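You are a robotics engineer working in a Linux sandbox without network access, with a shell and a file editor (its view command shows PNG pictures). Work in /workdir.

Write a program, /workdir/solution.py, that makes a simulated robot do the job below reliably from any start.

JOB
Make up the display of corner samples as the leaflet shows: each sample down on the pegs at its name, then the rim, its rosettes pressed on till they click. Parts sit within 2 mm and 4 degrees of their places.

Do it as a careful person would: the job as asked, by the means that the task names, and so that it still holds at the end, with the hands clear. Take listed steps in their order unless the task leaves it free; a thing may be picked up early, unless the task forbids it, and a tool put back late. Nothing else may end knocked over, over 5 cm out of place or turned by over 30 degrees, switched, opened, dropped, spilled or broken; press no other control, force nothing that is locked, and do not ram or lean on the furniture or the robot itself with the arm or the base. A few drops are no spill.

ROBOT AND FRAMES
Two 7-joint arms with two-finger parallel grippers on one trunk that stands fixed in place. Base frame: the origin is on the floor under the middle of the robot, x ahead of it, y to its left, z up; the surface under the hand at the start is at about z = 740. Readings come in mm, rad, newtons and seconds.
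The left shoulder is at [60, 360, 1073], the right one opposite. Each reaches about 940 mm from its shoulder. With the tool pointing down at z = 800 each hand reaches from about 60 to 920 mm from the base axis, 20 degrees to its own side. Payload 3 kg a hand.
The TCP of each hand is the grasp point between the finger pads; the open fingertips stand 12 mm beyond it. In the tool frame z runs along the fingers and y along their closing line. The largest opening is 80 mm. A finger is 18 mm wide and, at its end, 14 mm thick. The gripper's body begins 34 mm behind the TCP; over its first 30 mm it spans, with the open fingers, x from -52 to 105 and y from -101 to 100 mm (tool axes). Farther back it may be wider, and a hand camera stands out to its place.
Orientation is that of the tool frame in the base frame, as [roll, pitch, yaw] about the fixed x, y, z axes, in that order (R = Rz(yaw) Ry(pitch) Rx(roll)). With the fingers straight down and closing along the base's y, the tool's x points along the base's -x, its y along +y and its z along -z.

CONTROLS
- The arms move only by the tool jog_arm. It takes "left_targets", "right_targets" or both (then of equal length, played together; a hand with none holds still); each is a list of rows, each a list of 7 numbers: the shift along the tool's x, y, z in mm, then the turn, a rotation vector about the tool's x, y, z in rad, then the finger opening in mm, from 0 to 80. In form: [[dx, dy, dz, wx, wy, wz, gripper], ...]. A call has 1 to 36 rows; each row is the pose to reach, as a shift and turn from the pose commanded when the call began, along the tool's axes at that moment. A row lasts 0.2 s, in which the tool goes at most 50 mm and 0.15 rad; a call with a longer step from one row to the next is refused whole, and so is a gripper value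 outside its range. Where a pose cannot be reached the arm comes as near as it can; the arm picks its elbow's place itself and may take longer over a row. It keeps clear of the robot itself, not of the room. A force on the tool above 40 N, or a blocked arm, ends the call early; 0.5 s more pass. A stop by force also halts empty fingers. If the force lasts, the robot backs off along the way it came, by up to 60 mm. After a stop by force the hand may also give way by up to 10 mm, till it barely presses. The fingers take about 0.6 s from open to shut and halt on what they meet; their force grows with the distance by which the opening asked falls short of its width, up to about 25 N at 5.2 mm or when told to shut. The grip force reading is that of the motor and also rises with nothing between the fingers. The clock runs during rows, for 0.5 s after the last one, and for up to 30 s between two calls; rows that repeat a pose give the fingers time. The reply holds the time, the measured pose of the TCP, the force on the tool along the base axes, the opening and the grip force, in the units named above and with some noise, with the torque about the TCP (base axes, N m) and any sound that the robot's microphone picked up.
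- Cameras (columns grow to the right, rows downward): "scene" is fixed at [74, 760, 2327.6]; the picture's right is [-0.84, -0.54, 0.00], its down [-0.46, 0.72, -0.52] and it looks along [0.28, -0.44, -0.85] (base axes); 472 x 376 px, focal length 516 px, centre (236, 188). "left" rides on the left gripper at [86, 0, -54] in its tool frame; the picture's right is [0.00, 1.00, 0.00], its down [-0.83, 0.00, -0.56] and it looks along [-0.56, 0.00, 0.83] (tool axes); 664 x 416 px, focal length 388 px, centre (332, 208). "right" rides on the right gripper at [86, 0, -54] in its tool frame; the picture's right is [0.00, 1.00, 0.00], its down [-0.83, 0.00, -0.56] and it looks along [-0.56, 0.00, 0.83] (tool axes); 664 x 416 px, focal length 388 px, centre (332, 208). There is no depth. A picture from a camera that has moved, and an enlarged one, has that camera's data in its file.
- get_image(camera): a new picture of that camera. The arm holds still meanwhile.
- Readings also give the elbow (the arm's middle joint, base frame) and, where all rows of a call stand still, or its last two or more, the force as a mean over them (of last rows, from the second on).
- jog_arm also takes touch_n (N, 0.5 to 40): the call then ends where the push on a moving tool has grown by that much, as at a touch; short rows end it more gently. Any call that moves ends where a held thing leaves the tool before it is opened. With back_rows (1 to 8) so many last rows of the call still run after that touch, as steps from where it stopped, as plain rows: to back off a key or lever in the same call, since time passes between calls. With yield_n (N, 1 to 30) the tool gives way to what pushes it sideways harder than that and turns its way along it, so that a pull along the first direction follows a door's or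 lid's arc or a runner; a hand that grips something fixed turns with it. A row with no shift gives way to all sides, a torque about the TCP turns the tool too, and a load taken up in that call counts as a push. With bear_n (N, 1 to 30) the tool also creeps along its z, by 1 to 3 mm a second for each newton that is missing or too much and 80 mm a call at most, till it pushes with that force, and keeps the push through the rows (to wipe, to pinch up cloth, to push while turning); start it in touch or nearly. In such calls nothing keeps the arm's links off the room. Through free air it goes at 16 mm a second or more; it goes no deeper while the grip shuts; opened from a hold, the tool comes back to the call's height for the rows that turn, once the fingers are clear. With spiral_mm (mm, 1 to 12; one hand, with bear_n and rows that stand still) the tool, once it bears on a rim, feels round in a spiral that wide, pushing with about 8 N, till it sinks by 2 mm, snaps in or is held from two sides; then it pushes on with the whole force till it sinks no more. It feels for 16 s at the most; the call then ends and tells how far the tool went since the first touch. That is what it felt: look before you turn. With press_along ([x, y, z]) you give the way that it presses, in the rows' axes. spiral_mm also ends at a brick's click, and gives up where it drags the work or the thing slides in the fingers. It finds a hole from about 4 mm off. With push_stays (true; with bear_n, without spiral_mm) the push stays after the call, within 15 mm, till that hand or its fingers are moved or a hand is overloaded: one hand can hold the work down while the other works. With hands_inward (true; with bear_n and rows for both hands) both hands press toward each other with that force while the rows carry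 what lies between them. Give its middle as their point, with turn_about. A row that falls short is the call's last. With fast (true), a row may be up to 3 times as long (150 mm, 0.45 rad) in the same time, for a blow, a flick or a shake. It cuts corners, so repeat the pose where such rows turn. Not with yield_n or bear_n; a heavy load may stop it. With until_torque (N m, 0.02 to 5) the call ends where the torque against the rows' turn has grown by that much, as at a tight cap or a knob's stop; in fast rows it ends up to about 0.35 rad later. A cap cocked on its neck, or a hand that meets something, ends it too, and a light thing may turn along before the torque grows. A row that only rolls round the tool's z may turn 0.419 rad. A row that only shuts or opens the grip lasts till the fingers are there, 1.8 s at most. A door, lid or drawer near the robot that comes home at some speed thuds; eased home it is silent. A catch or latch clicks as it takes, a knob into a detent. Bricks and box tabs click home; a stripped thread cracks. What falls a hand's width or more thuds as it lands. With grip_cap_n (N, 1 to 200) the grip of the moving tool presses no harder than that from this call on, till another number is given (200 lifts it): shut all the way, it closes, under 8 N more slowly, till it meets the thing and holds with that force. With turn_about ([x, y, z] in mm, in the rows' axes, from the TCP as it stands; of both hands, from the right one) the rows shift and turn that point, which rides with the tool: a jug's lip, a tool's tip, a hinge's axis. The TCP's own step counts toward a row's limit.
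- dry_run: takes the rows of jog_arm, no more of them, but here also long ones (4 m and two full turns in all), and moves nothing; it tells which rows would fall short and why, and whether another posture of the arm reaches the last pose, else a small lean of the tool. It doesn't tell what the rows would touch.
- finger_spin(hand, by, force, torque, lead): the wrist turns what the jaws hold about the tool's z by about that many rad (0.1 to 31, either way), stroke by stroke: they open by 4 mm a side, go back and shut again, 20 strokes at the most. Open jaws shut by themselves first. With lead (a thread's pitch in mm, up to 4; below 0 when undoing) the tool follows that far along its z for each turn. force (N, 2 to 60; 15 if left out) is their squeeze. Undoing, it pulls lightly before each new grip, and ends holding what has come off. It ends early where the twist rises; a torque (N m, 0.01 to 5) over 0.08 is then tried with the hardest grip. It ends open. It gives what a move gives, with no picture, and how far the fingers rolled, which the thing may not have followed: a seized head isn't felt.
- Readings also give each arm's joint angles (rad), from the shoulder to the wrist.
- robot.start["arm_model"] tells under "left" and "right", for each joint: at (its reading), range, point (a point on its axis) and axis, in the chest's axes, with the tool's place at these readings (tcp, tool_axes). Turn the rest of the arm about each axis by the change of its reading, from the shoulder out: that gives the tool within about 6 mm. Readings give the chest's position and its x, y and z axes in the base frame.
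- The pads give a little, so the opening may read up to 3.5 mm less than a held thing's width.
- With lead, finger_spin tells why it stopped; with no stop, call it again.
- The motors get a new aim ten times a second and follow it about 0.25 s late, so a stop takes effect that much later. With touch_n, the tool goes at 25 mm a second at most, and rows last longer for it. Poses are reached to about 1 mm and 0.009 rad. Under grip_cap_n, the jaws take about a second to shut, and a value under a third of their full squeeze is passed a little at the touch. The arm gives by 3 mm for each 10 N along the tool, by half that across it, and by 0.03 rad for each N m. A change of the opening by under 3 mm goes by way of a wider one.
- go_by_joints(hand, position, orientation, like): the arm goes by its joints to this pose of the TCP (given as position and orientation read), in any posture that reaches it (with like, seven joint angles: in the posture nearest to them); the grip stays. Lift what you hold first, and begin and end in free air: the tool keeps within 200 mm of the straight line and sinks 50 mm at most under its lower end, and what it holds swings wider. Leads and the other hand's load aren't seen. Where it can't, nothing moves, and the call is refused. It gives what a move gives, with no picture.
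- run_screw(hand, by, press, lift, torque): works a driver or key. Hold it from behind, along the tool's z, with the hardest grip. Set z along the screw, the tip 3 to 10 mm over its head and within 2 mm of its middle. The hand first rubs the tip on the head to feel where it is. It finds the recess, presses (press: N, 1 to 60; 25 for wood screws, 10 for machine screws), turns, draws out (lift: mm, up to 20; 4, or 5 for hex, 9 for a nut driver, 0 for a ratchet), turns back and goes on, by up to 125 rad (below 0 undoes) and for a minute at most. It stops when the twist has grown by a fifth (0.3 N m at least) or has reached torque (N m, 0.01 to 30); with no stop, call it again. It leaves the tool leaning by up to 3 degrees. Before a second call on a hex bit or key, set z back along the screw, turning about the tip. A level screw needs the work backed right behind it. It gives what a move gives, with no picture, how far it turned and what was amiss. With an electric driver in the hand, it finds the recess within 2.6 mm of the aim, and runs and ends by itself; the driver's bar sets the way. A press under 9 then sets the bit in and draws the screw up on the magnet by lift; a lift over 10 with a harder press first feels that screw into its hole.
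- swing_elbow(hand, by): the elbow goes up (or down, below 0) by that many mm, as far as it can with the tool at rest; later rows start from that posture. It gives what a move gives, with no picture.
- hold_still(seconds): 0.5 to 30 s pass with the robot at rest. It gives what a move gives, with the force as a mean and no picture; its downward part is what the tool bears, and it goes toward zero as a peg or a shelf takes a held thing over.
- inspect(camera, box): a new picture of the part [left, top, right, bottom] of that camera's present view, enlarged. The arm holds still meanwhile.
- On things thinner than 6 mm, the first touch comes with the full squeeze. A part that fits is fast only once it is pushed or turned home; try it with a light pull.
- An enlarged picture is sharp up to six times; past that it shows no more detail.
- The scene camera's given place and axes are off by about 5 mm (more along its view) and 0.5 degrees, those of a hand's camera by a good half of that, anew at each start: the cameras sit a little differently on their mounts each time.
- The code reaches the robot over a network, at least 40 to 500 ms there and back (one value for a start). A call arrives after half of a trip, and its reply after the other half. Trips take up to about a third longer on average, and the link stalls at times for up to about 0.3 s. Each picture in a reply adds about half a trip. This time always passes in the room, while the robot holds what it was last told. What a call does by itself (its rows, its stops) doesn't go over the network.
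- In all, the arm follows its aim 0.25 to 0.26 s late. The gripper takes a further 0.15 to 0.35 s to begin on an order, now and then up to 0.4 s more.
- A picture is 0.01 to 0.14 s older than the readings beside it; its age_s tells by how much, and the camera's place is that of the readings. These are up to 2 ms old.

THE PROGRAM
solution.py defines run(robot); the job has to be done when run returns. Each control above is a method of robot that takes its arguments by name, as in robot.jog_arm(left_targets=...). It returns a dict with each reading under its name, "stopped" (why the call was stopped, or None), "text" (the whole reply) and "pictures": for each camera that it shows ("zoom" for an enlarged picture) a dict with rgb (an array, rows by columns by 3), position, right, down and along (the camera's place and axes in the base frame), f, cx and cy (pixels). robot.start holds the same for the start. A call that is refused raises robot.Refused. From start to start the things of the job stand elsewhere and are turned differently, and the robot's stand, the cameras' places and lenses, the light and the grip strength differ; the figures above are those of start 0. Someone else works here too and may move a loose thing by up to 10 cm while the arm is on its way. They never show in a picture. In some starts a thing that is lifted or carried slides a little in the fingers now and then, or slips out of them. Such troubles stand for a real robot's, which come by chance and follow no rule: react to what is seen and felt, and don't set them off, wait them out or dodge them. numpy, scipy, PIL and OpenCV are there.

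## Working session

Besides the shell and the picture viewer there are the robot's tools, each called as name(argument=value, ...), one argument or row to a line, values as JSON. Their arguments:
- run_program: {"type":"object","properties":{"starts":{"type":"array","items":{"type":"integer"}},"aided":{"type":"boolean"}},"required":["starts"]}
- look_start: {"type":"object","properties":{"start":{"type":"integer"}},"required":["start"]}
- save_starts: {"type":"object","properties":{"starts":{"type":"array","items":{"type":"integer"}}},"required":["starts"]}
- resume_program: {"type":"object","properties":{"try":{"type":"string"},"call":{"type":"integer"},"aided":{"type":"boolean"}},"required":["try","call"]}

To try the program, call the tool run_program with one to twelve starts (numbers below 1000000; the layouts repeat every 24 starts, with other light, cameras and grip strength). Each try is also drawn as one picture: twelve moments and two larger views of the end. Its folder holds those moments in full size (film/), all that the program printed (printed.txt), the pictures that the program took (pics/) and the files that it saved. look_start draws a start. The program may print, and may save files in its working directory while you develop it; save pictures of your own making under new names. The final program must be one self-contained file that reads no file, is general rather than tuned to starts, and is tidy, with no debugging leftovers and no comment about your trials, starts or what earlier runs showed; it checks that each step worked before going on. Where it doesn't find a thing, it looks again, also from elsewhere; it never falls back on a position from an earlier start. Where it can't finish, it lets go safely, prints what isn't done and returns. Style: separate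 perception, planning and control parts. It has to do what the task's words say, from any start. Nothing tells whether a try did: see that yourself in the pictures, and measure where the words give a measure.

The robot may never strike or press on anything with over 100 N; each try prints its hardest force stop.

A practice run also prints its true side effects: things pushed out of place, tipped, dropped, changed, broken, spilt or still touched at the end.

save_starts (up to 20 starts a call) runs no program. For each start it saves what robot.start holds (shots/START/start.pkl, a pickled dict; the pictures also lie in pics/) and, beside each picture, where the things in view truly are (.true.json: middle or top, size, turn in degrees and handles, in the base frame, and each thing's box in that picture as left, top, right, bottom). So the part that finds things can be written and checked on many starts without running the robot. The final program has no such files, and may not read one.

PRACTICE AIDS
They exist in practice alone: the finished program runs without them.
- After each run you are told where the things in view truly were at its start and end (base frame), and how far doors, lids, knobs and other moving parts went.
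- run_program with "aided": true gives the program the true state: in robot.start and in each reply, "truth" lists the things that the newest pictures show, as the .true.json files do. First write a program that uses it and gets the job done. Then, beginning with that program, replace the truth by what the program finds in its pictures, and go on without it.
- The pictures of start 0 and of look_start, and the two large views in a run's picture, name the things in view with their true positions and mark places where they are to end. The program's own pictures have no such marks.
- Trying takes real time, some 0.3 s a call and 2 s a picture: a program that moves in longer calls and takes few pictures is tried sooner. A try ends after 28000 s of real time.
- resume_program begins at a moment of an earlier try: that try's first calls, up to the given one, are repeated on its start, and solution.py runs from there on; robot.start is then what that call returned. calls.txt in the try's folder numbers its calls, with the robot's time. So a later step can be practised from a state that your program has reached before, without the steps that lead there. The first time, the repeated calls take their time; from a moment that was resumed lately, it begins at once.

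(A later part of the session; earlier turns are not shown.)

View /workdir/view/m.png

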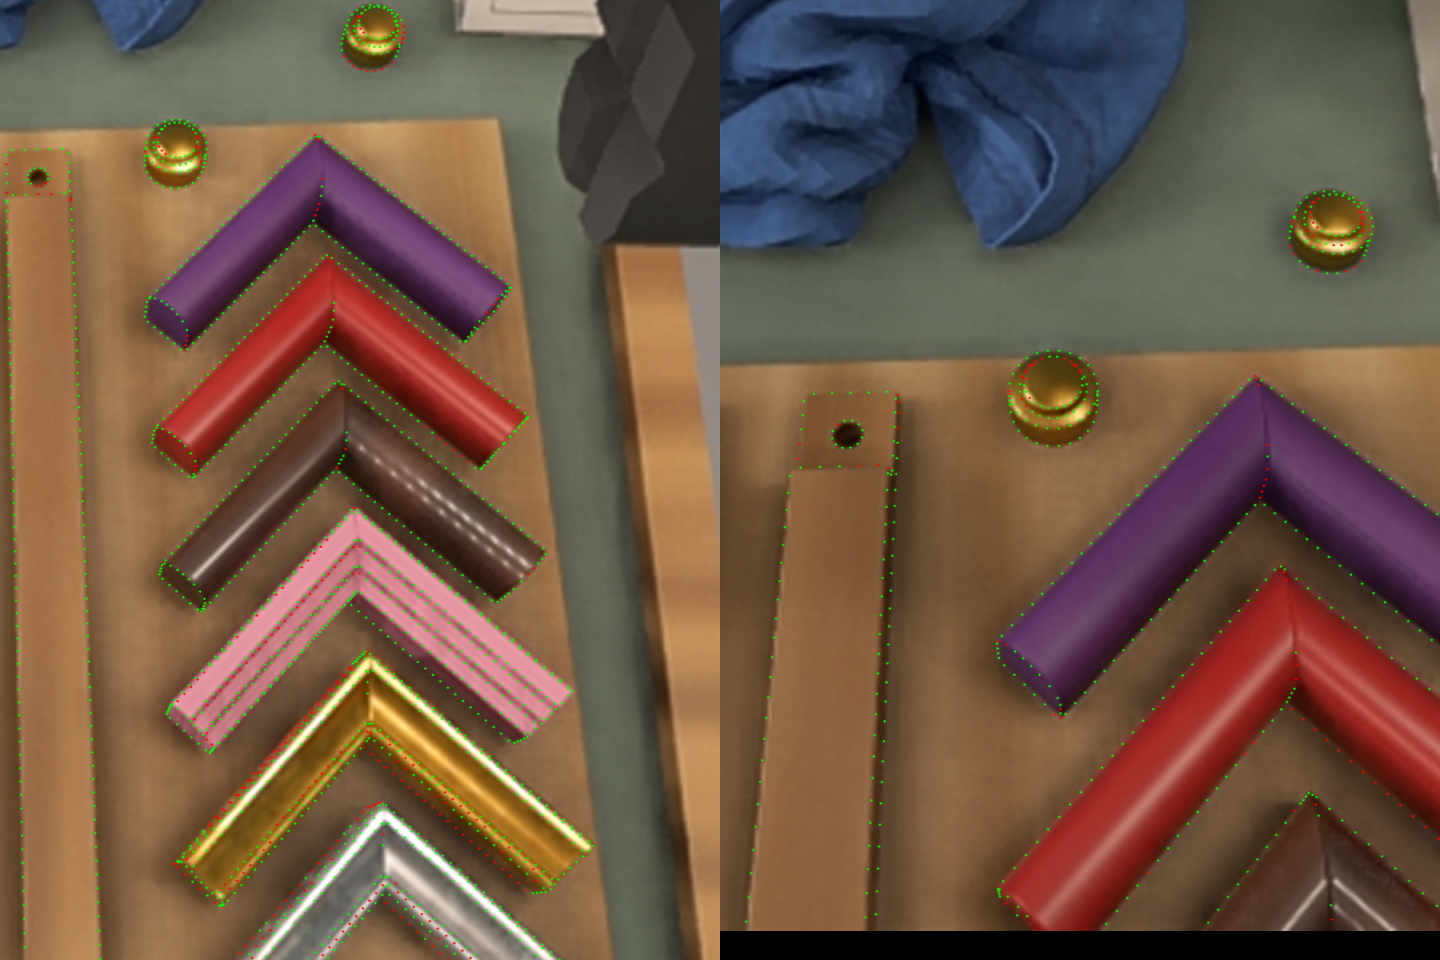

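```bash
cd /workdir; ls; ls src dev; wc -l src/*; cat src/00_head.py src/10_kit.py
```

```text
__pycache__
dev
pics
runs
shots
solution.py
src
start0
view
dev:
ba.py
ba2.py
base.py
base2.py
cal0.pkl
cals.pkl
e1.py
e2.py
e3.py
e4.py
e5.py
e6.py
geo.py
lib.py
mk.sh
mos.py
mosaic.py
prof.py
t2.py
t_board.py
t_col.py
t_fit.py
t_hint.py
t_maps.py
t_peg.py
t_q.py
t_rail.py
t_ros.py
t_ros2.py
t_scene.py
t_w.py
truth.py
x1.py
x2.py
x3.py
x4.py
x5.py
x6.py
xbase.py

src:
00_head.py
10_kit.py
20_fit.py
25_board.py
30_find.py
35_scene.py
40_reach.py
50_arm.py
   94 src/00_head.py
  206 src/10_kit.py
  260 src/20_fit.py
  135 src/25_board.py
  149 src/30_find.py
  234 src/35_scene.py
   49 src/40_reach.py
  100 src/50_arm.py
 1227 total
"""Makes up the display of corner samples: samples on their pegs, then the rim, then the rosettes.

The file has five parts: geometry, the kit's shapes, perception, planning and control.
Lengths are in mm and angles in rad. A pose is a 4 x 4 matrix.
"""
from dataclasses import dataclass, field

import cv2
import numpy as np
from scipy.optimize import least_squares, linear_sum_assignment
from scipy.spatial import ConvexHull
from scipy.spatial.distance import cdist
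from scipy.spatial.transform import Rotation

# ======================================================================================
# Geometry
# ======================================================================================

DEG = np.pi / 180
UP = np.array([0.0, 0.0, 1.0])


def unit(v):
    v = np.asarray(v, float)
    return v / np.maximum(np.linalg.norm(v, axis=-1, keepdims=True), 1e-12)


def pose(position=(0, 0, 0), turn=(0, 0, 0)):
    """The pose with that position and rotation vector."""
    m = np.eye(4)
    m[:3, :3] = cv2.Rodrigues(np.asarray(turn, float))[0]
    m[:3, 3] = position
    return m


def flat_pose(x, y, z, yaw):
    return pose((x, y, z), (0, 0, yaw))


def raised(where, height):
    return pose(height * UP) @ where


def inverse(m):
    out = np.eye(4)
    out[:3, :3] = m[:3, :3].T
    out[:3, 3] = -m[:3, :3].T @ m[:3, 3]
    return out


def apply(m, points):
    return np.asarray(points, float) @ m[:3, :3].T + m[:3, 3]


def turn_of(m):
    return Rotation.from_matrix(m[:3, :3]).as_rotvec()


def yaw_of(m):
    return np.arctan2(m[1, 0], m[0, 0])


def tilt_of(m):
    return np.arccos(np.clip(m[2, 2], -1, 1))


def nearest_angle(angle, to):
    return to + (angle - to + np.pi) % (2 * np.pi) - np.pi


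def box(x, y, z):
    """The six numbers (middle, half sizes) of the box with these spans."""
    spans = np.sort(np.array([x, y, z], float))
    return np.r_[spans.mean(1), np.diff(spans)[:, 0] / 2]


CORNER_SIGNS = np.array([[i, j, k] for i in (-1, 1) for j in (-1, 1) for k in (-1, 1)], float)


def box_corners(b, margin=0.0):
    return b[:3] + CORNER_SIGNS * (b[3:] + margin)


def hull_planes(points):
    """Outward planes (n, d) of the convex hull: n . p + d < 0 inside."""
    planes = ConvexHull(points).equations
    return planes[np.unique(planes.round(4), axis=0, return_index=True)[1]]


def moved_planes(m, planes):
    normals = planes[:, :3] @ m[:3, :3].T
    return np.c_[normals, planes[:, 3] - normals @ m[:3, 3]]


# ======================================================================================
# The kit: what the leaflet asks for, and the shapes of the parts
# ======================================================================================

# Names on the board from left to right, far row first. The leaflet's steps 2 to 5 fill it in
# this order, three samples a step.
ROWS = (("gold", "black", "red", "white", "green", "walnut"),
        ("blue", "silver", "orange", "plum", "pine", "pink"))

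LEG, LEG_WIDTH = 85.0, 18.0
# Cross sections of the mouldings as (distance from the outer edge, height).
PROFILES = {
    "flat": [(0, 16.4), (1.1, 17.6), (16.9, 17.6), (18, 16.4)],
    "step": [(0, 19.1), (0.9, 20), (7.2, 20), (8.1, 17.2), (12.6, 17.2), (13.5, 13.9), (18, 13.7)],
    "cove": [(0, 19.2), (1.1, 20.3), (3.8, 20.3), (5.4, 17.6), (9.9, 14.9), (14.3, 13.8),
             (16.1, 15), (18, 13.5)],
    "round": [(0, 13.3), (1.4, 16.6), (4.5, 18.9), (9, 20), (13.5, 18.9), (16.6, 16.6), (18, 13.3)],
}
SAMPLE_PROFILE = {"gold": "cove", "silver": "cove", "white": "step", "blue": "step", "pink": "step",
                  "red": "round", "walnut": "round", "plum": "round",
                  "black": "flat", "green": "flat", "orange": "flat", "pine": "flat"}

# Their colours against the board's felt: brightness, red against green, blue against green.
COLOURS = {"gold": (-0.31, 0.32, -0.98), "black": (-0.93, 0.05, -0.05), "red": (-0.4, 0.9, -0.08),
           "white": (0.32, 0.02, -0.04), "green": (-0.44, -0.4, -0.36), "walnut": (-0.5, 0.23, -0.12),
           "blue": (-0.38, -0.24, 0.46), "silver": (0.13, 0.01, -0.01), "orange": (-0.14, 0.52, -0.49),
           "plum": (-0.26, 0.41, 0.47), "pine": (0.06, 0.19, -0.38), "pink": (0.24, 0.41, 0.11),
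           "short": (-0.15, 0.27, -0.36), "long": (-0.15, 0.27, -0.36), "rosette": (-0.3, 0.25, -0.9)}
KIT = [*ROWS[0], *ROWS[1], *["short"] * 2, *["long"] * 2, *["rosette"] * 4]

RAIL_WIDTH, RAIL_HEIGHT, RAIL_BEVEL = 22.0, 14.0, 0.17
RAIL_LENGTH = {"short": 304.0, "long": 364.0}
RAIL_HOLE = 3.7
ROSETTE_PROFILE = [(10.5, 0), (10.5, 9.3), (8, 9.7), (6.9, 12.6)]   # (radius, height)

# The board's frame is in the middle of its top, x toward the far row, y toward the tips.
BOARD_THICKNESS = 14.5
ROW_X, FIRST_TIP_Y, SLOT_PITCH = 65.46, 148.8, 45.456
PEG_AT, PEG_HEIGHT = 60.0, 7.0
POST_X, POST_Y, POST_HEIGHT = 141.0, 171.0, 21.0
TRAY_HEIGHT = 11.0
LEAFLET_WIDTH, LEAFLET_HEIGHT, LEAFLET_LEAN = 420.0, 297.0, 30 * DEG


class Shape:
    """A body in its own frame: points on its edges, convex hulls that hide, boxes that collide."""

    def __init__(self, spacing, boxes=(), middle=(0, 0, 0)):
        self.spacing = spacing
        self.boxes = np.array(boxes, float).reshape(-1, 6)
        self.middle = np.array(middle, float)
        self.hulls = []
        self.skin = np.zeros((0, 3))        # points on top, where its colour is read
        self.edge_rows = []

    def add_edge(self, a, b, normal_1, normal_2, printed=False):
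        a, b = np.asarray(a, float), np.asarray(b, float)
        length = np.linalg.norm(b - a)
        count = max(1, round(length / self.spacing))
        sharp = printed or np.dot(normal_1, normal_2) < np.cos(40 * DEG)
        for k in range(count):
            self.edge_rows.append([*(a + (b - a) * (k + 0.5) / count), *((b - a) / length),
                                   *normal_1, *normal_2, length / count, sharp])

    def add_print(self, corners, closed=True):
        """Lines drawn on a face that looks up."""
        ends = list(corners[1:]) + ([corners[0]] if closed else [])
        for a, b in zip(corners, ends):
            self.add_edge(a, b, UP, UP, printed=True)

    def add_loft(self, rings):
        """The solid through these rings, which run anticlockwise seen from the last one."""
        rings = np.asarray(rings, float)
        after = np.roll(rings, -1, axis=1)
        sides = unit(np.cross(after[1:] - rings[:-1], rings[1:] - after[:-1]))
        caps = unit(np.cross(rings, after).sum(1))
        faces = np.concatenate([np.broadcast_to(-caps[0], sides[:1].shape), sides,
                                np.broadcast_to(caps[-1], sides[:1].shape)])
        for i, ring in enumerate(rings):
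            for j, point in enumerate(ring):
                self.add_edge(point, after[i, j], faces[i, j], faces[i + 1, j])
                if i + 1 < len(rings):
                    self.add_edge(point, rings[i + 1, j], sides[i, j], sides[i, j - 1])

    def done(self):
        table = np.array(self.edge_rows)
        self.points, self.tangents = table[:, 0:3], table[:, 3:6]
        self.normals = table[:, 6:12].reshape(-1, 2, 3)
        self.lengths, self.sharp = table[:, 12], table[:, 13] > 0
        return self


def circle(x, y, z, radius, count=24):
    angles = np.arange(count) * 2 * np.pi / count
    return np.c_[x + radius * np.cos(angles), y + radius * np.sin(angles), np.full(count, z)]


def sample_shape(top):
    """Origin under the outer corner; the legs run along x and y."""
    height = max(z for _, z in top)
    shape = Shape(3.0, [box((0, LEG), (0, LEG_WIDTH), (0, height)),
                        box((0, LEG_WIDTH), (0, LEG), (0, height))], (28, 28, 9))
    section = [(0, 0), (LEG_WIDTH, 0)] + top[::-1]
    shape.add_loft([[(w, LEG, z) for w, z in section], [(w, w, z) for w, z in section],
                    [(LEG, w, z) for w, z in section]])
    for (w0, z0), (w1, z1) in zip(top, top[1:]):
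        slab = np.array([(along, w, z) for w, high in ((w0 - 0.3, z0), (w1 + 0.3, z1))
                         for z in (0, high) for along in (w, LEG)])
        slab[:, :2] = np.clip(slab[:, :2], 0, [LEG, LEG_WIDTH])
        shape.hulls += [hull_planes(slab), hull_planes(slab[:, [1, 0, 2]])]
    skin = np.array([(along, w, np.interp(w, *zip(*top)))
                     for along in np.arange(16, 81, 4) for w in (3.5, 6, 9, 12, 14.5)])
    shape.skin = np.vstack([skin, skin[:, [1, 0, 2]]])
    return shape.done()


def rail_shape(kind):
    """Origin under the middle, x along the rail. Short rails have the lower half of each lap."""
    end, half = RAIL_LENGTH[kind] / 2 - RAIL_BEVEL, RAIL_WIDTH / 2 - RAIL_BEVEL
    neck, lap = end - RAIL_WIDTH - RAIL_BEVEL, RAIL_HEIGHT / 2
    cuts = np.linspace(-end, end, 7)
    shape = Shape(4.0, [box(x, (-half, half), (0, RAIL_HEIGHT)) for x in zip(cuts, cuts[1:])],
                  (0, 0, lap))
    side = [(-end, 0), (end, 0), (end, lap), (neck, lap), (neck, RAIL_HEIGHT),
            (-neck, RAIL_HEIGHT), (-neck, lap), (-end, lap)]
    tongue = (0, lap)
    if kind == "long":
        side = [(x, RAIL_HEIGHT - z) for x, z in side[::-1]]
        tongue = (lap, RAIL_HEIGHT)
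    shape.add_loft([[(x, y, z) for x, z in side] for y in (half, -half)])
    for sign in (-1, 1):
        shape.add_print(circle(sign * (end - half), 0, tongue[1], RAIL_HOLE, 12))
        if kind == "long":
            shape.add_print([(sign * neck, y, RAIL_HEIGHT) for y in (-half, half)], closed=False)
    shape.hulls = [hull_planes(box_corners(box(x, (-half, half), z)))
                   for x, z in (((-neck, neck), (0, RAIL_HEIGHT)), ((-end, end), tongue))]
    shape.skin = np.array([(x, y, RAIL_HEIGHT) for x in np.arange(5 - neck, neck, 10)
                           for y in (-6, 0, 6)])
    return shape.done()


def rosette_shape():
    """Origin under the middle."""
    radius, height = ROSETTE_PROFILE[0][0], ROSETTE_PROFILE[-1][1]
    shape = Shape(2.5, [box((-radius, radius), (-radius, radius), (0, height))], (0, 0, 6))
    shape.add_loft([circle(0, 0, z, r) for r, z in ROSETTE_PROFILE])
    shape.hulls = [hull_planes(np.vstack([circle(0, 0, z, r, 12) for r, z in rings]))
                   for rings in (ROSETTE_PROFILE[:2], ROSETTE_PROFILE[2:])]
    shape.skin = np.vstack([circle(0, 0, height, 2, 4), circle(0, 0, height, 5, 10),
                            circle(0, 0, 9.6, 9, 12)])
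    return shape.done()


def slot_pose(row, column):
    """Where a sample belongs, in the board's frame."""
    return flat_pose(ROW_X * (1 - 2 * row), FIRST_TIP_Y - column * SLOT_PITCH, 0, 225 * DEG)


SLOTS = {name: slot_pose(i, j) for i, row in enumerate(ROWS) for j, name in enumerate(row)}
POSTS = [(x, y) for x in (POST_X, -POST_X) for y in (POST_Y, -POST_Y)]


def board_shape():
    """Its edges are the printed outlines, less the stretches that labels and pegs cover."""
    pins = [(x, y, POST_HEIGHT) for x, y in POSTS]
    pins += [apply(slot, peg) for slot in SLOTS.values()
             for peg in ((PEG_AT, 9, PEG_HEIGHT), (9, PEG_AT, PEG_HEIGHT))]
    slab = box((-POST_X - 11, POST_X + 11), (-POST_Y - 11, POST_Y + 11), (-BOARD_THICKNESS, 0))
    shape = Shape(4.0, [slab] + [box((x - 3, x + 3), (y - 3, y + 3), (0, z)) for x, y, z in pins])
    w = LEG_WIDTH
    lines = [((0, 2), (0, 83)), ((w, 22), (w, 52)), ((w, 70), (w, 83)), ((2, LEG), (16, LEG)),
             ((2, 0), (9, 0)), ((68, 0), (83, 0)), ((70, w), (83, w)), ((LEG, 2), (LEG, 16))]
    for slot in SLOTS.values():
        for line in lines:
            shape.add_print(apply(slot, np.c_[np.array(line), [0, 0]]), closed=False)
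    return shape.done()


SAMPLE_SHAPES = {name: sample_shape(top) for name, top in PROFILES.items()}
SHAPES = {**{name: SAMPLE_SHAPES[profile] for name, profile in SAMPLE_PROFILE.items()},
          "short": rail_shape("short"), "long": rail_shape("long"), "rosette": rosette_shape()}
BOARD = board_shape()


def kind_of(name):
    return "sample" if name in SLOTS else name


def seats_of(name):
    """The poses in the board's frame at which such a part may end: a list for each place."""
    if name in SLOTS:
        return [[SLOTS[name]]]
    if name == "short":
        return [[flat_pose(0, y, 0, k * np.pi) for k in (0, 1)] for y in (POST_Y, -POST_Y)]
    if name == "long":
        return [[flat_pose(x, 0, 0, k * np.pi) for k in (0.5, -0.5)] for x in (POST_X, -POST_X)]
    return [[flat_pose(x, y, RAIL_HEIGHT, k * 30 * DEG) for k in range(12)] for x, y in POSTS]


def finger_boxes(gap):
    """Pads first, then the two shanks, in the tool's frame."""
    g = gap / 2
    return np.array([box((-9, 9), (s * g, s * (g + 14.5)), (-7.5, 11.5)) for s in (1, -1)]
                    + [box((-10.5, 10.5), (s * (g + 5), s * (g + 27)), (-35, -7.5)) for s in (1, -1)])
```

```bash
cd /workdir; cat src/20_fit.py src/25_board.py
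```

```text
# ======================================================================================
# Perception: pictures and the fit of a shape's edges to them
# ======================================================================================

# Log colour to (brightness, red against green, blue against green).
OPPONENT = np.array([[1 / 3, 1 / 3, 1 / 3], [1, -1, 0], [0, -1, 1]], np.float32)


def warmth(values):
    return values[..., 1] - values[..., 2]


def stated_camera(picture):
    """The camera's pose as the picture gives it: x right, y down, z along the view."""
    u, _, v = np.linalg.svd(np.stack([picture[k] for k in ("right", "down", "along")], 1))
    m = np.eye(4)
    m[:3, :3], m[:3, 3] = u @ v, picture["position"]
    return m


@dataclass
class Camera:
    """What is known of one hand's camera."""
    mount: np.ndarray                                                # stated pose on the tool
    shift: np.ndarray = field(default_factory=lambda: np.zeros(3))   # error of its stated place
    error: np.ndarray = field(default_factory=lambda: np.eye(4))     # true pose in the stated one
    white: np.ndarray = field(default_factory=lambda: np.full(3, 120.0))   # how it shows the felt


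class View:
    """One picture from a hand's camera."""

    def __init__(self, picture, camera, gap):
        self.rgb = np.asarray(picture["rgb"], np.float32)
        self.camera, self.gap = camera, gap
        self.stated = stated_camera(picture)
        self.f = picture["f"]
        self.centre = np.array([picture["cx"], picture["cy"]], float)
        self.size = np.array(self.rgb.shape[1::-1], float)
        self.blurred = {}
        self.update()

    def update(self):
        """Takes over the camera's present calibration."""
        stated = pose(-self.camera.shift) @ self.stated
        self.pose = stated @ self.camera.error
        self.tool = stated @ inverse(self.camera.mount)
        self.eye = self.pose[:3, 3]
        self.fingers = [moved_planes(self.tool, hull_planes(box_corners(b, 1)))
                        for b in finger_boxes(self.gap)]

    def project(self, points):
        local = (points - self.eye) @ self.pose[:3, :3]
        return self.centre + self.f * local[..., :2] / np.maximum(local[..., 2:], 1.0)

    def in_frame(self, pixels, margin=2):
        return ((pixels > margin) & (pixels < self.size - margin)).all(-1)

    def rays(self, pixels):
        local = np.concatenate([(pixels - self.centre) / self.f, np.ones_like(pixels[..., :1])], -1)
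        return local @ self.pose[:3, :3].T

    def on_level(self, pixels, z):
        rays = self.rays(np.asarray(pixels, float))
        return self.eye + rays * ((z - self.eye[2]) / np.minimum(rays[..., 2:], -1e-3))

    def hidden(self, points, hulls=()):
        """Which points lie behind the fingers or these hulls."""
        hidden = np.zeros(len(points), bool)
        for planes in [*self.fingers, *hulls]:
            near = points @ planes[:, :3].T + planes[:, 3] + 0.15
            far = planes[:, :3] @ self.eye + planes[:, 3] + 0.15
            with np.errstate(divide="ignore", invalid="ignore"):
                cut = near / (near - far)
            enter = np.where(near > 0, np.where(far > 0, np.inf, cut), 0).max(1)
            leave = np.where((near <= 0) & (far > 0), cut, 1).min(1)
            hidden |= enter < leave
        return hidden

    def sees(self, points, hulls=()):
        seen = self.in_frame(self.project(points))
        seen[seen] = ~self.hidden(points[seen], hulls)
        return seen

    def features(self, blur):
        """Brightness and two colour differences on a log scale, zero on the board's felt."""
        key = (round(blur, 1), tuple(self.camera.white))
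        if key not in self.blurred:
            rgb = cv2.GaussianBlur(self.rgb, (0, 0), key[0]) * (120 / self.camera.white).astype("f")
            self.blurred[key] = np.log((rgb + 12) / 132) @ OPPONENT.T
        return self.blurred[key]

    def read(self, pixels, blur=0.7):
        """The features at these pixels."""
        grid = (pixels.reshape(len(pixels), -1, 2) - 0.5).astype(np.float32)
        values = cv2.remap(self.features(blur), grid, None, cv2.INTER_LINEAR,
                           borderMode=cv2.BORDER_REPLICATE)
        return values.reshape(*pixels.shape[:-1], 3)


def world_hulls(shape, where):
    return [moved_planes(where, planes) for planes in shape.hulls]


class EdgeScan:
    """A shape's visible edges in one view, and the picture's edges found across each of them."""

    STEPS = 20

    def __init__(self, view, shape, where, hulls, reach):
        """reach: how far to search to either side, in mm at the shape."""
        points = apply(where, shape.points)
        normals = shape.normals @ where[:3, :3].T
        facing = np.einsum("nij,nj->ni", normals, unit(view.eye - points))
        outline = facing.prod(1) < 0
        keep = outline | (shape.sharp & (facing > 0).all(1))
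        lifted = points + 0.1 * normals.sum(1)
        keep[keep] = view.sees(lifted[keep], [*hulls, *world_hulls(shape, where)])
        self.view, self.count = view, keep.sum()
        self.local, self.points, self.outline = shape.points[keep], points[keep], outline[keep]
        if not self.count:
            return
        self.pixels = view.project(self.points)
        along = view.project(self.points + 0.5 * shape.tangents[keep] @ where[:3, :3].T) - self.pixels
        self.scale = view.f / ((self.points - view.eye) @ view.pose[:3, 2])
        foreshortening = np.minimum(2 * np.linalg.norm(along, axis=1) / self.scale, 1)
        self.weight = shape.lengths[keep] * foreshortening * np.where(self.outline, 1, 0.5)
        along = unit(along)
        self.across = along[:, ::-1] * [-1, 1]
        self.step = max(0.5, reach * np.median(self.scale) / self.STEPS)
        self.offsets = np.arange(-self.STEPS, self.STEPS + 1) * self.step
        spread = np.clip(0.3 * shape.lengths[keep] * foreshortening * self.scale, 0.3, 5)
        self.find_peaks(along * spread[:, None])

    def find_peaks(self, aside):
        span = np.arange(-self.STEPS - 3, self.STEPS + 4) * self.step
        line = self.pixels[:, None] + self.across[:, None] * span[None, :, None]
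        blur = max(0.7, round(self.step * 1.6) / 2)
        values = sum(self.view.read(line + k * aside[:, None], blur) for k in (-1, 0, 1)) / 3
        change = np.linalg.norm((values[:, 4:] - values[:, :-4]) * [1, 1.3, 1.3], axis=2)
        before, middle, after = change[:, :-2], change[:, 1:-1], change[:, 2:]
        peak = (middle > before) & (middle >= after) & self.view.in_frame(line[:, 3:-3], 1)
        bend = np.minimum(before - 2 * middle + after, -1e-6)
        self.places = self.offsets + self.step * np.clip(0.5 * (before - after) / bend, -0.5, 0.5)
        self.strength = peak * middle ** 2 / (middle ** 2 + 0.07 ** 2)
        self.contrast = middle

    def shift_rate(self):
        """Pixels across each edge for each mm that its point moves along the base's axes."""
        axes = self.view.pose[:3, :3]
        slope = ((self.pixels - self.view.centre) / self.view.f * self.across).sum(1)
        return self.scale[:, None] * (self.across @ axes[:, :2].T - slope[:, None] * axes[:, 2])

    def jacobian(self, frame):
        """The same for a shift and a turn in that frame."""
        rate = self.shift_rate() @ frame[:3, :3]
        return np.c_[rate, np.cross(apply(inverse(frame), self.points), rate)]

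    def match(self, shifts, width):
        """For each edge, moved by shifts, the best peak near it: its place and its worth."""
        worth = self.strength * np.exp(-0.5 * ((self.places - shifts[:, None]) / width) ** 2)
        best = (worth * self.contrast ** 0.3).argmax(1)
        rows = np.arange(self.count)
        return self.places[rows, best], worth[rows, best]

    def worth_table(self, width):
        kernel = np.exp(-0.5 * ((self.offsets[:, None] - self.offsets) / width) ** 2).astype("f")
        return (self.strength[:, :, None].astype("f") * kernel).max(1)


@dataclass
class Fit:
    pose: np.ndarray
    quality: float = 0.0      # share of the visible edges that the pictures confirm
    seen: float = 0.0         # length of the visible edges
    doubt: np.ndarray = field(default_factory=lambda: np.full(6, np.inf))


def scan_views(shape, where, views, hulls, reach):
    scans = [EdgeScan(view, shape, where, hulls, reach) for view in views]
    return [scan for scan in scans if scan.count >= 4]


def search_step(scans, frame, spread, rng):
    """The best of many trial moves, drawn ever closer round the best so far."""
    tables = [(s.jacobian(frame) / s.step, s.worth_table(1.6 * s.step), s.weight) for s in scans]
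    best, width = np.zeros((1, 6)), spread
    for count in (1500, 500, 300):
        trials = best[rng.integers(len(best), size=count)] + rng.uniform(-1, 1, (count, 6)) * width
        trials = np.vstack([best, trials])
        score = 0
        for rate, table, weight in tables:
            index = np.rint(trials @ rate.T + EdgeScan.STEPS).astype(int)
            inside = (index >= 0) & (index < table.shape[1])
            score = score + (table[np.arange(len(table)), index * inside] * inside) @ weight
        score = score * (1 - 0.01 * ((trials / spread) ** 2).sum(1))
        best, width = trials[np.argsort(-score)[:8]], width / 3
    return best[0]


def solve_step(scans, frame, drift, prior, width):
    """Reweighted least squares on the nearest peaks. width: their tolerance in mm."""
    rates = [s.jacobian(frame) for s in scans]
    move = np.zeros(6)
    for _ in range(6):
        normal, right = np.diag(prior ** -2.0), -drift * prior ** -2.0
        for scan, rate in zip(scans, rates):
            tolerance = max(0.8, width * np.median(scan.scale))
            places, worth = scan.match(rate @ move, tolerance)
            weight = worth * scan.weight / 10 / (0.3 ** 2 + (0.15 * scan.scale) ** 2)
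            normal += rate.T @ (rate * weight[:, None])
            right += rate.T @ (places * weight)
        move = np.linalg.solve(normal, right)
    return move, np.sqrt(np.diag(np.linalg.inv(normal)))


def edge_quality(scans):
    """The share of the edges that the pictures confirm, and their length."""
    total = sum(s.weight.sum() for s in scans)
    confirmed = sum(s.match(np.zeros(s.count), max(0.8, 0.4 * np.median(s.scale)))[1] @ s.weight
                    for s in scans)
    return confirmed / max(total, 1e-6), total


def fit_shape(shape, guess, views, spread, hulls=(), frame=None):
    """The pose near the guess at which the shape's edges lie on those of the pictures.

    spread: how far off the guess may be, as three shifts and three turns in frame
    (by default the base's axes at the shape's middle).
    """
    spread = np.maximum(np.asarray(spread, float), 1e-4)
    if frame is None:
        frame = pose(apply(guess, shape.middle))
    lever = np.abs(apply(inverse(frame) @ guess, shape.points)).max(0)
    sweep = spread[3:] * np.hypot(lever[[1, 0, 0]], lever[[2, 2, 1]])
    reach = max(spread[:3].max(), sweep.max())
    rng = np.random.default_rng(0)
    drift, where, doubt = np.zeros(6), guess, None
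    stages = [(1.0, None)] * int(reach > 1) + [(2.5 / reach, None)] * int(reach > 6)
    for share, width in stages + [(0, 0.7), (0, 0.4), (0, 0.3)]:
        scans = scan_views(shape, where, views, hulls, max(2.0, 1.5 * reach * share))
        if not scans:
            return Fit(guess)
        if width is None:
            drift = drift + search_step(scans, frame, spread * share, rng)
        else:
            move, doubt = solve_step(scans, frame, drift, spread / 2, width)
            drift = drift + move
        where = frame @ pose(drift[:3], drift[3:]) @ inverse(frame) @ guess
    return Fit(where, *edge_quality(scan_views(shape, where, views, hulls, 2.0)), doubt)


def skin_colour(shape, where, views, hulls=()):
    """The median features of a shape's top, or None if it is out of sight."""
    points = apply(where, shape.skin + 0.3 * UP)
    values = [view.read(view.project(points[seen])[:, None])[:, 0] for view in views
              for seen in [view.sees(points, hulls)] if seen.sum() > 5]
    return np.median(np.vstack(values), axis=0) if values else None


# ======================================================================================
# Perception: the board, and the cameras' calibration on it
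# ======================================================================================

class Grid:
    """A level raster: rows run along the base's x, columns along its y."""

    def __init__(self, low, high, cell):
        self.low, self.cell = np.asarray(low, float), cell
        self.shape = tuple(np.maximum(np.ceil((high - self.low) / cell), 1).astype(int))

    def points(self, z):
        index = np.stack(np.indices(self.shape), -1)
        return np.dstack([self.low + index * self.cell, np.full(self.shape, z)])

    def index(self, points):
        return (np.asarray(points)[..., :2] - self.low) / self.cell

    def fill(self, image, corners, value):
        outline = cv2.convexHull(np.rint(self.index(corners)[:, ::-1] * 16).astype(np.int32))
        cv2.fillConvexPoly(image, outline, value, shift=4)


def grid_under(view, z, cell):
    """The raster that covers what a view shows of the level z, as far as it shows it well."""
    corners = view.on_level(view.size * [[0, 0], [0, 1], [1, 0], [1, 1]], z)[:, :2]
    reach = 1.5 * (view.eye[2] - z)
    corners = np.clip(corners, view.eye[:2] - reach, view.eye[:2] + reach)
    return Grid(corners.min(0), corners.max(0), cell)


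def top_view(view, grid, z, covers=()):
    """The view's features laid out on the level z, and where no finger or cover hides it."""
    points = grid.points(z)
    pixels = view.project(points)
    clear = np.ones(view.rgb.shape[:2], np.uint8)
    fingers = [apply(view.tool, box_corners(b, 1.5)) for b in finger_boxes(view.gap)]
    for corners in [*fingers, *covers]:
        cv2.fillConvexPoly(clear, cv2.convexHull(view.project(corners).astype(np.int32)), 0)
    valid = cv2.remap(clear, (pixels - 0.5).astype(np.float32), None, cv2.INTER_NEAREST) > 0
    valid &= (points - view.eye) @ view.pose[:3, 2] > 1
    blur = max(0.7, round(0.8 * grid.cell * view.f / (view.eye[2] - z)) / 2)
    return view.read(pixels, blur), valid


def board_pattern(yaw, cell):
    """A small picture of the empty board turned by yaw: brightness, and wood against felt."""
    grid = Grid((-240, -240), (241, 241), cell)
    light, wood = np.zeros(grid.shape, np.float32), np.zeros(grid.shape, np.float32)

    def paint(image, where, b, value):
        grid.fill(image, apply(flat_pose(0, 0, 0, yaw) @ where, box_corners(b)), value)

    paint(wood, np.eye(4), BOARD.boxes[0], 1)
    paint(wood, np.eye(4), BOARD.boxes[0] - [0, 0, 0, 21, 21, 0], -0.3)
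    for slot in SLOTS.values():
        for leg in SHAPES["black"].boxes:
            paint(light, slot, leg, -1)
        paint(light, slot, box((13, 63), (2, 16), (0, 1)), 2)
    return [cv2.GaussianBlur(image - image.mean() * (image != 0) / (image != 0).mean(), (0, 0), 1)
            for image in (light, wood)]


def find_board(views, z):
    """The fit of the board, looked for near the level z."""
    best = (-np.inf,)
    for view in views:
        grid = grid_under(view, z, 4.0)
        values, valid = top_view(view, grid, z)
        light = np.clip(values[..., 0] - cv2.medianBlur(values[..., 0], 5), -0.2, 0.2)
        warm = np.clip(warmth(values) - np.median(warmth(values)[valid]), -0.3, 0.3)
        for yaw in np.arange(-180, 180, 3) * DEG:
            score = sum(cv2.filter2D(image * valid * share, -1, pattern, borderType=cv2.BORDER_CONSTANT)
                        for image, share, pattern in zip((light, warm), (1, 0.2), board_pattern(yaw, 4.0)))
            peak = np.unravel_index(score.argmax(), score.shape)
            if score[peak] > best[0]:
                best = (score[peak], view, flat_pose(*grid.points(z)[peak], yaw))
    return fit_shape(BOARD, best[2], [best[1]], [7, 7, 12, 0.01, 0.01, 0.04])


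def felt_colour(view, board):
    """The camera's red, green and blue on the strip of felt between the two rows."""
    points = apply(board, [(0, y, 0) for y in np.arange(-150, 150, 3.0)])
    pixels = view.project(points[view.sees(points)]).astype(int)
    return view.rgb[pixels[:, 1], pixels[:, 0]]


def calibrate(views, board):
    """Sets each camera's error so that all its views show one level board. Gives the board."""
    cameras = list({id(view.camera): view.camera for view in views}.values())
    sightings = []
    for view in views:
        own = fit_shape(BOARD, board, [view], [8, 8, 8, 0.02, 0.02, 0.03])
        if own.quality > 0.5 and own.seen > 500:
            scan = EdgeScan(view, BOARD, own.pose, (), 2.0)
            places, worth = scan.match(np.zeros(scan.count), max(0.8, 0.4 * np.median(scan.scale)))
            sightings.append((view, scan, scan.pixels + scan.across * places[:, None], worth))

    def unpack(x):
        errors = {id(c): pose(*e.reshape(2, 3)) for c, e in zip(cameras, x[4:].reshape(-1, 6))}
        return flat_pose(*board[:3, 3] + x[:3], yaw_of(board) + x[3]), errors

    def residuals(x):
        where, errors = unpack(x)
        out = [0.3 * (x[4:].reshape(-1, 6) / [3, 3, 3, 0.006, 0.006, 0.006]).ravel()]
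        for view, scan, pixels, worth in sightings:
            eye = pose(-view.camera.shift) @ view.stated @ errors[id(view.camera)]
            local = apply(inverse(eye) @ where, scan.local)
            miss = view.centre + view.f * local[:, :2] / local[:, 2:] - pixels
            out.append((miss * scan.across).sum(1) * worth)
        return np.concatenate(out)

    start = np.zeros(4 + 6 * len(cameras))
    rough = least_squares(residuals, start, x_scale="jac").x
    result = least_squares(residuals, rough, loss="soft_l1", f_scale=0.3, x_scale="jac")
    where, errors = unpack(result.x)
    for camera in cameras:
        camera.error = errors[id(camera)]
    for view in views:
        view.update()
    for camera in cameras:
        felt = [felt_colour(view, where) for view in views if view.camera is camera]
        camera.white = np.median(np.vstack(felt), axis=0)
    return where, np.sqrt(np.mean(result.fun ** 2)), len(sightings)


def camera_from(pairs):
    """A camera's stated mount, from pairs of the tool's pose and the camera's stated pose."""
    tools, cameras = (np.array(poses) for poses in zip(*pairs))
    terms = np.vstack([np.c_[tool[:3, :3], np.eye(3)] for tool in tools] + [0.05 * np.eye(6)[3:]])
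    solution = np.linalg.lstsq(terms, np.r_[(cameras - tools)[:, :3, 3].ravel(), 0, 0, 0])[0]
    turns = Rotation.from_matrix([(inverse(t) @ c)[:3, :3] for t, c in pairs])
    return Camera(pose(solution[:3], turns.mean().as_rotvec()), solution[3:])
```

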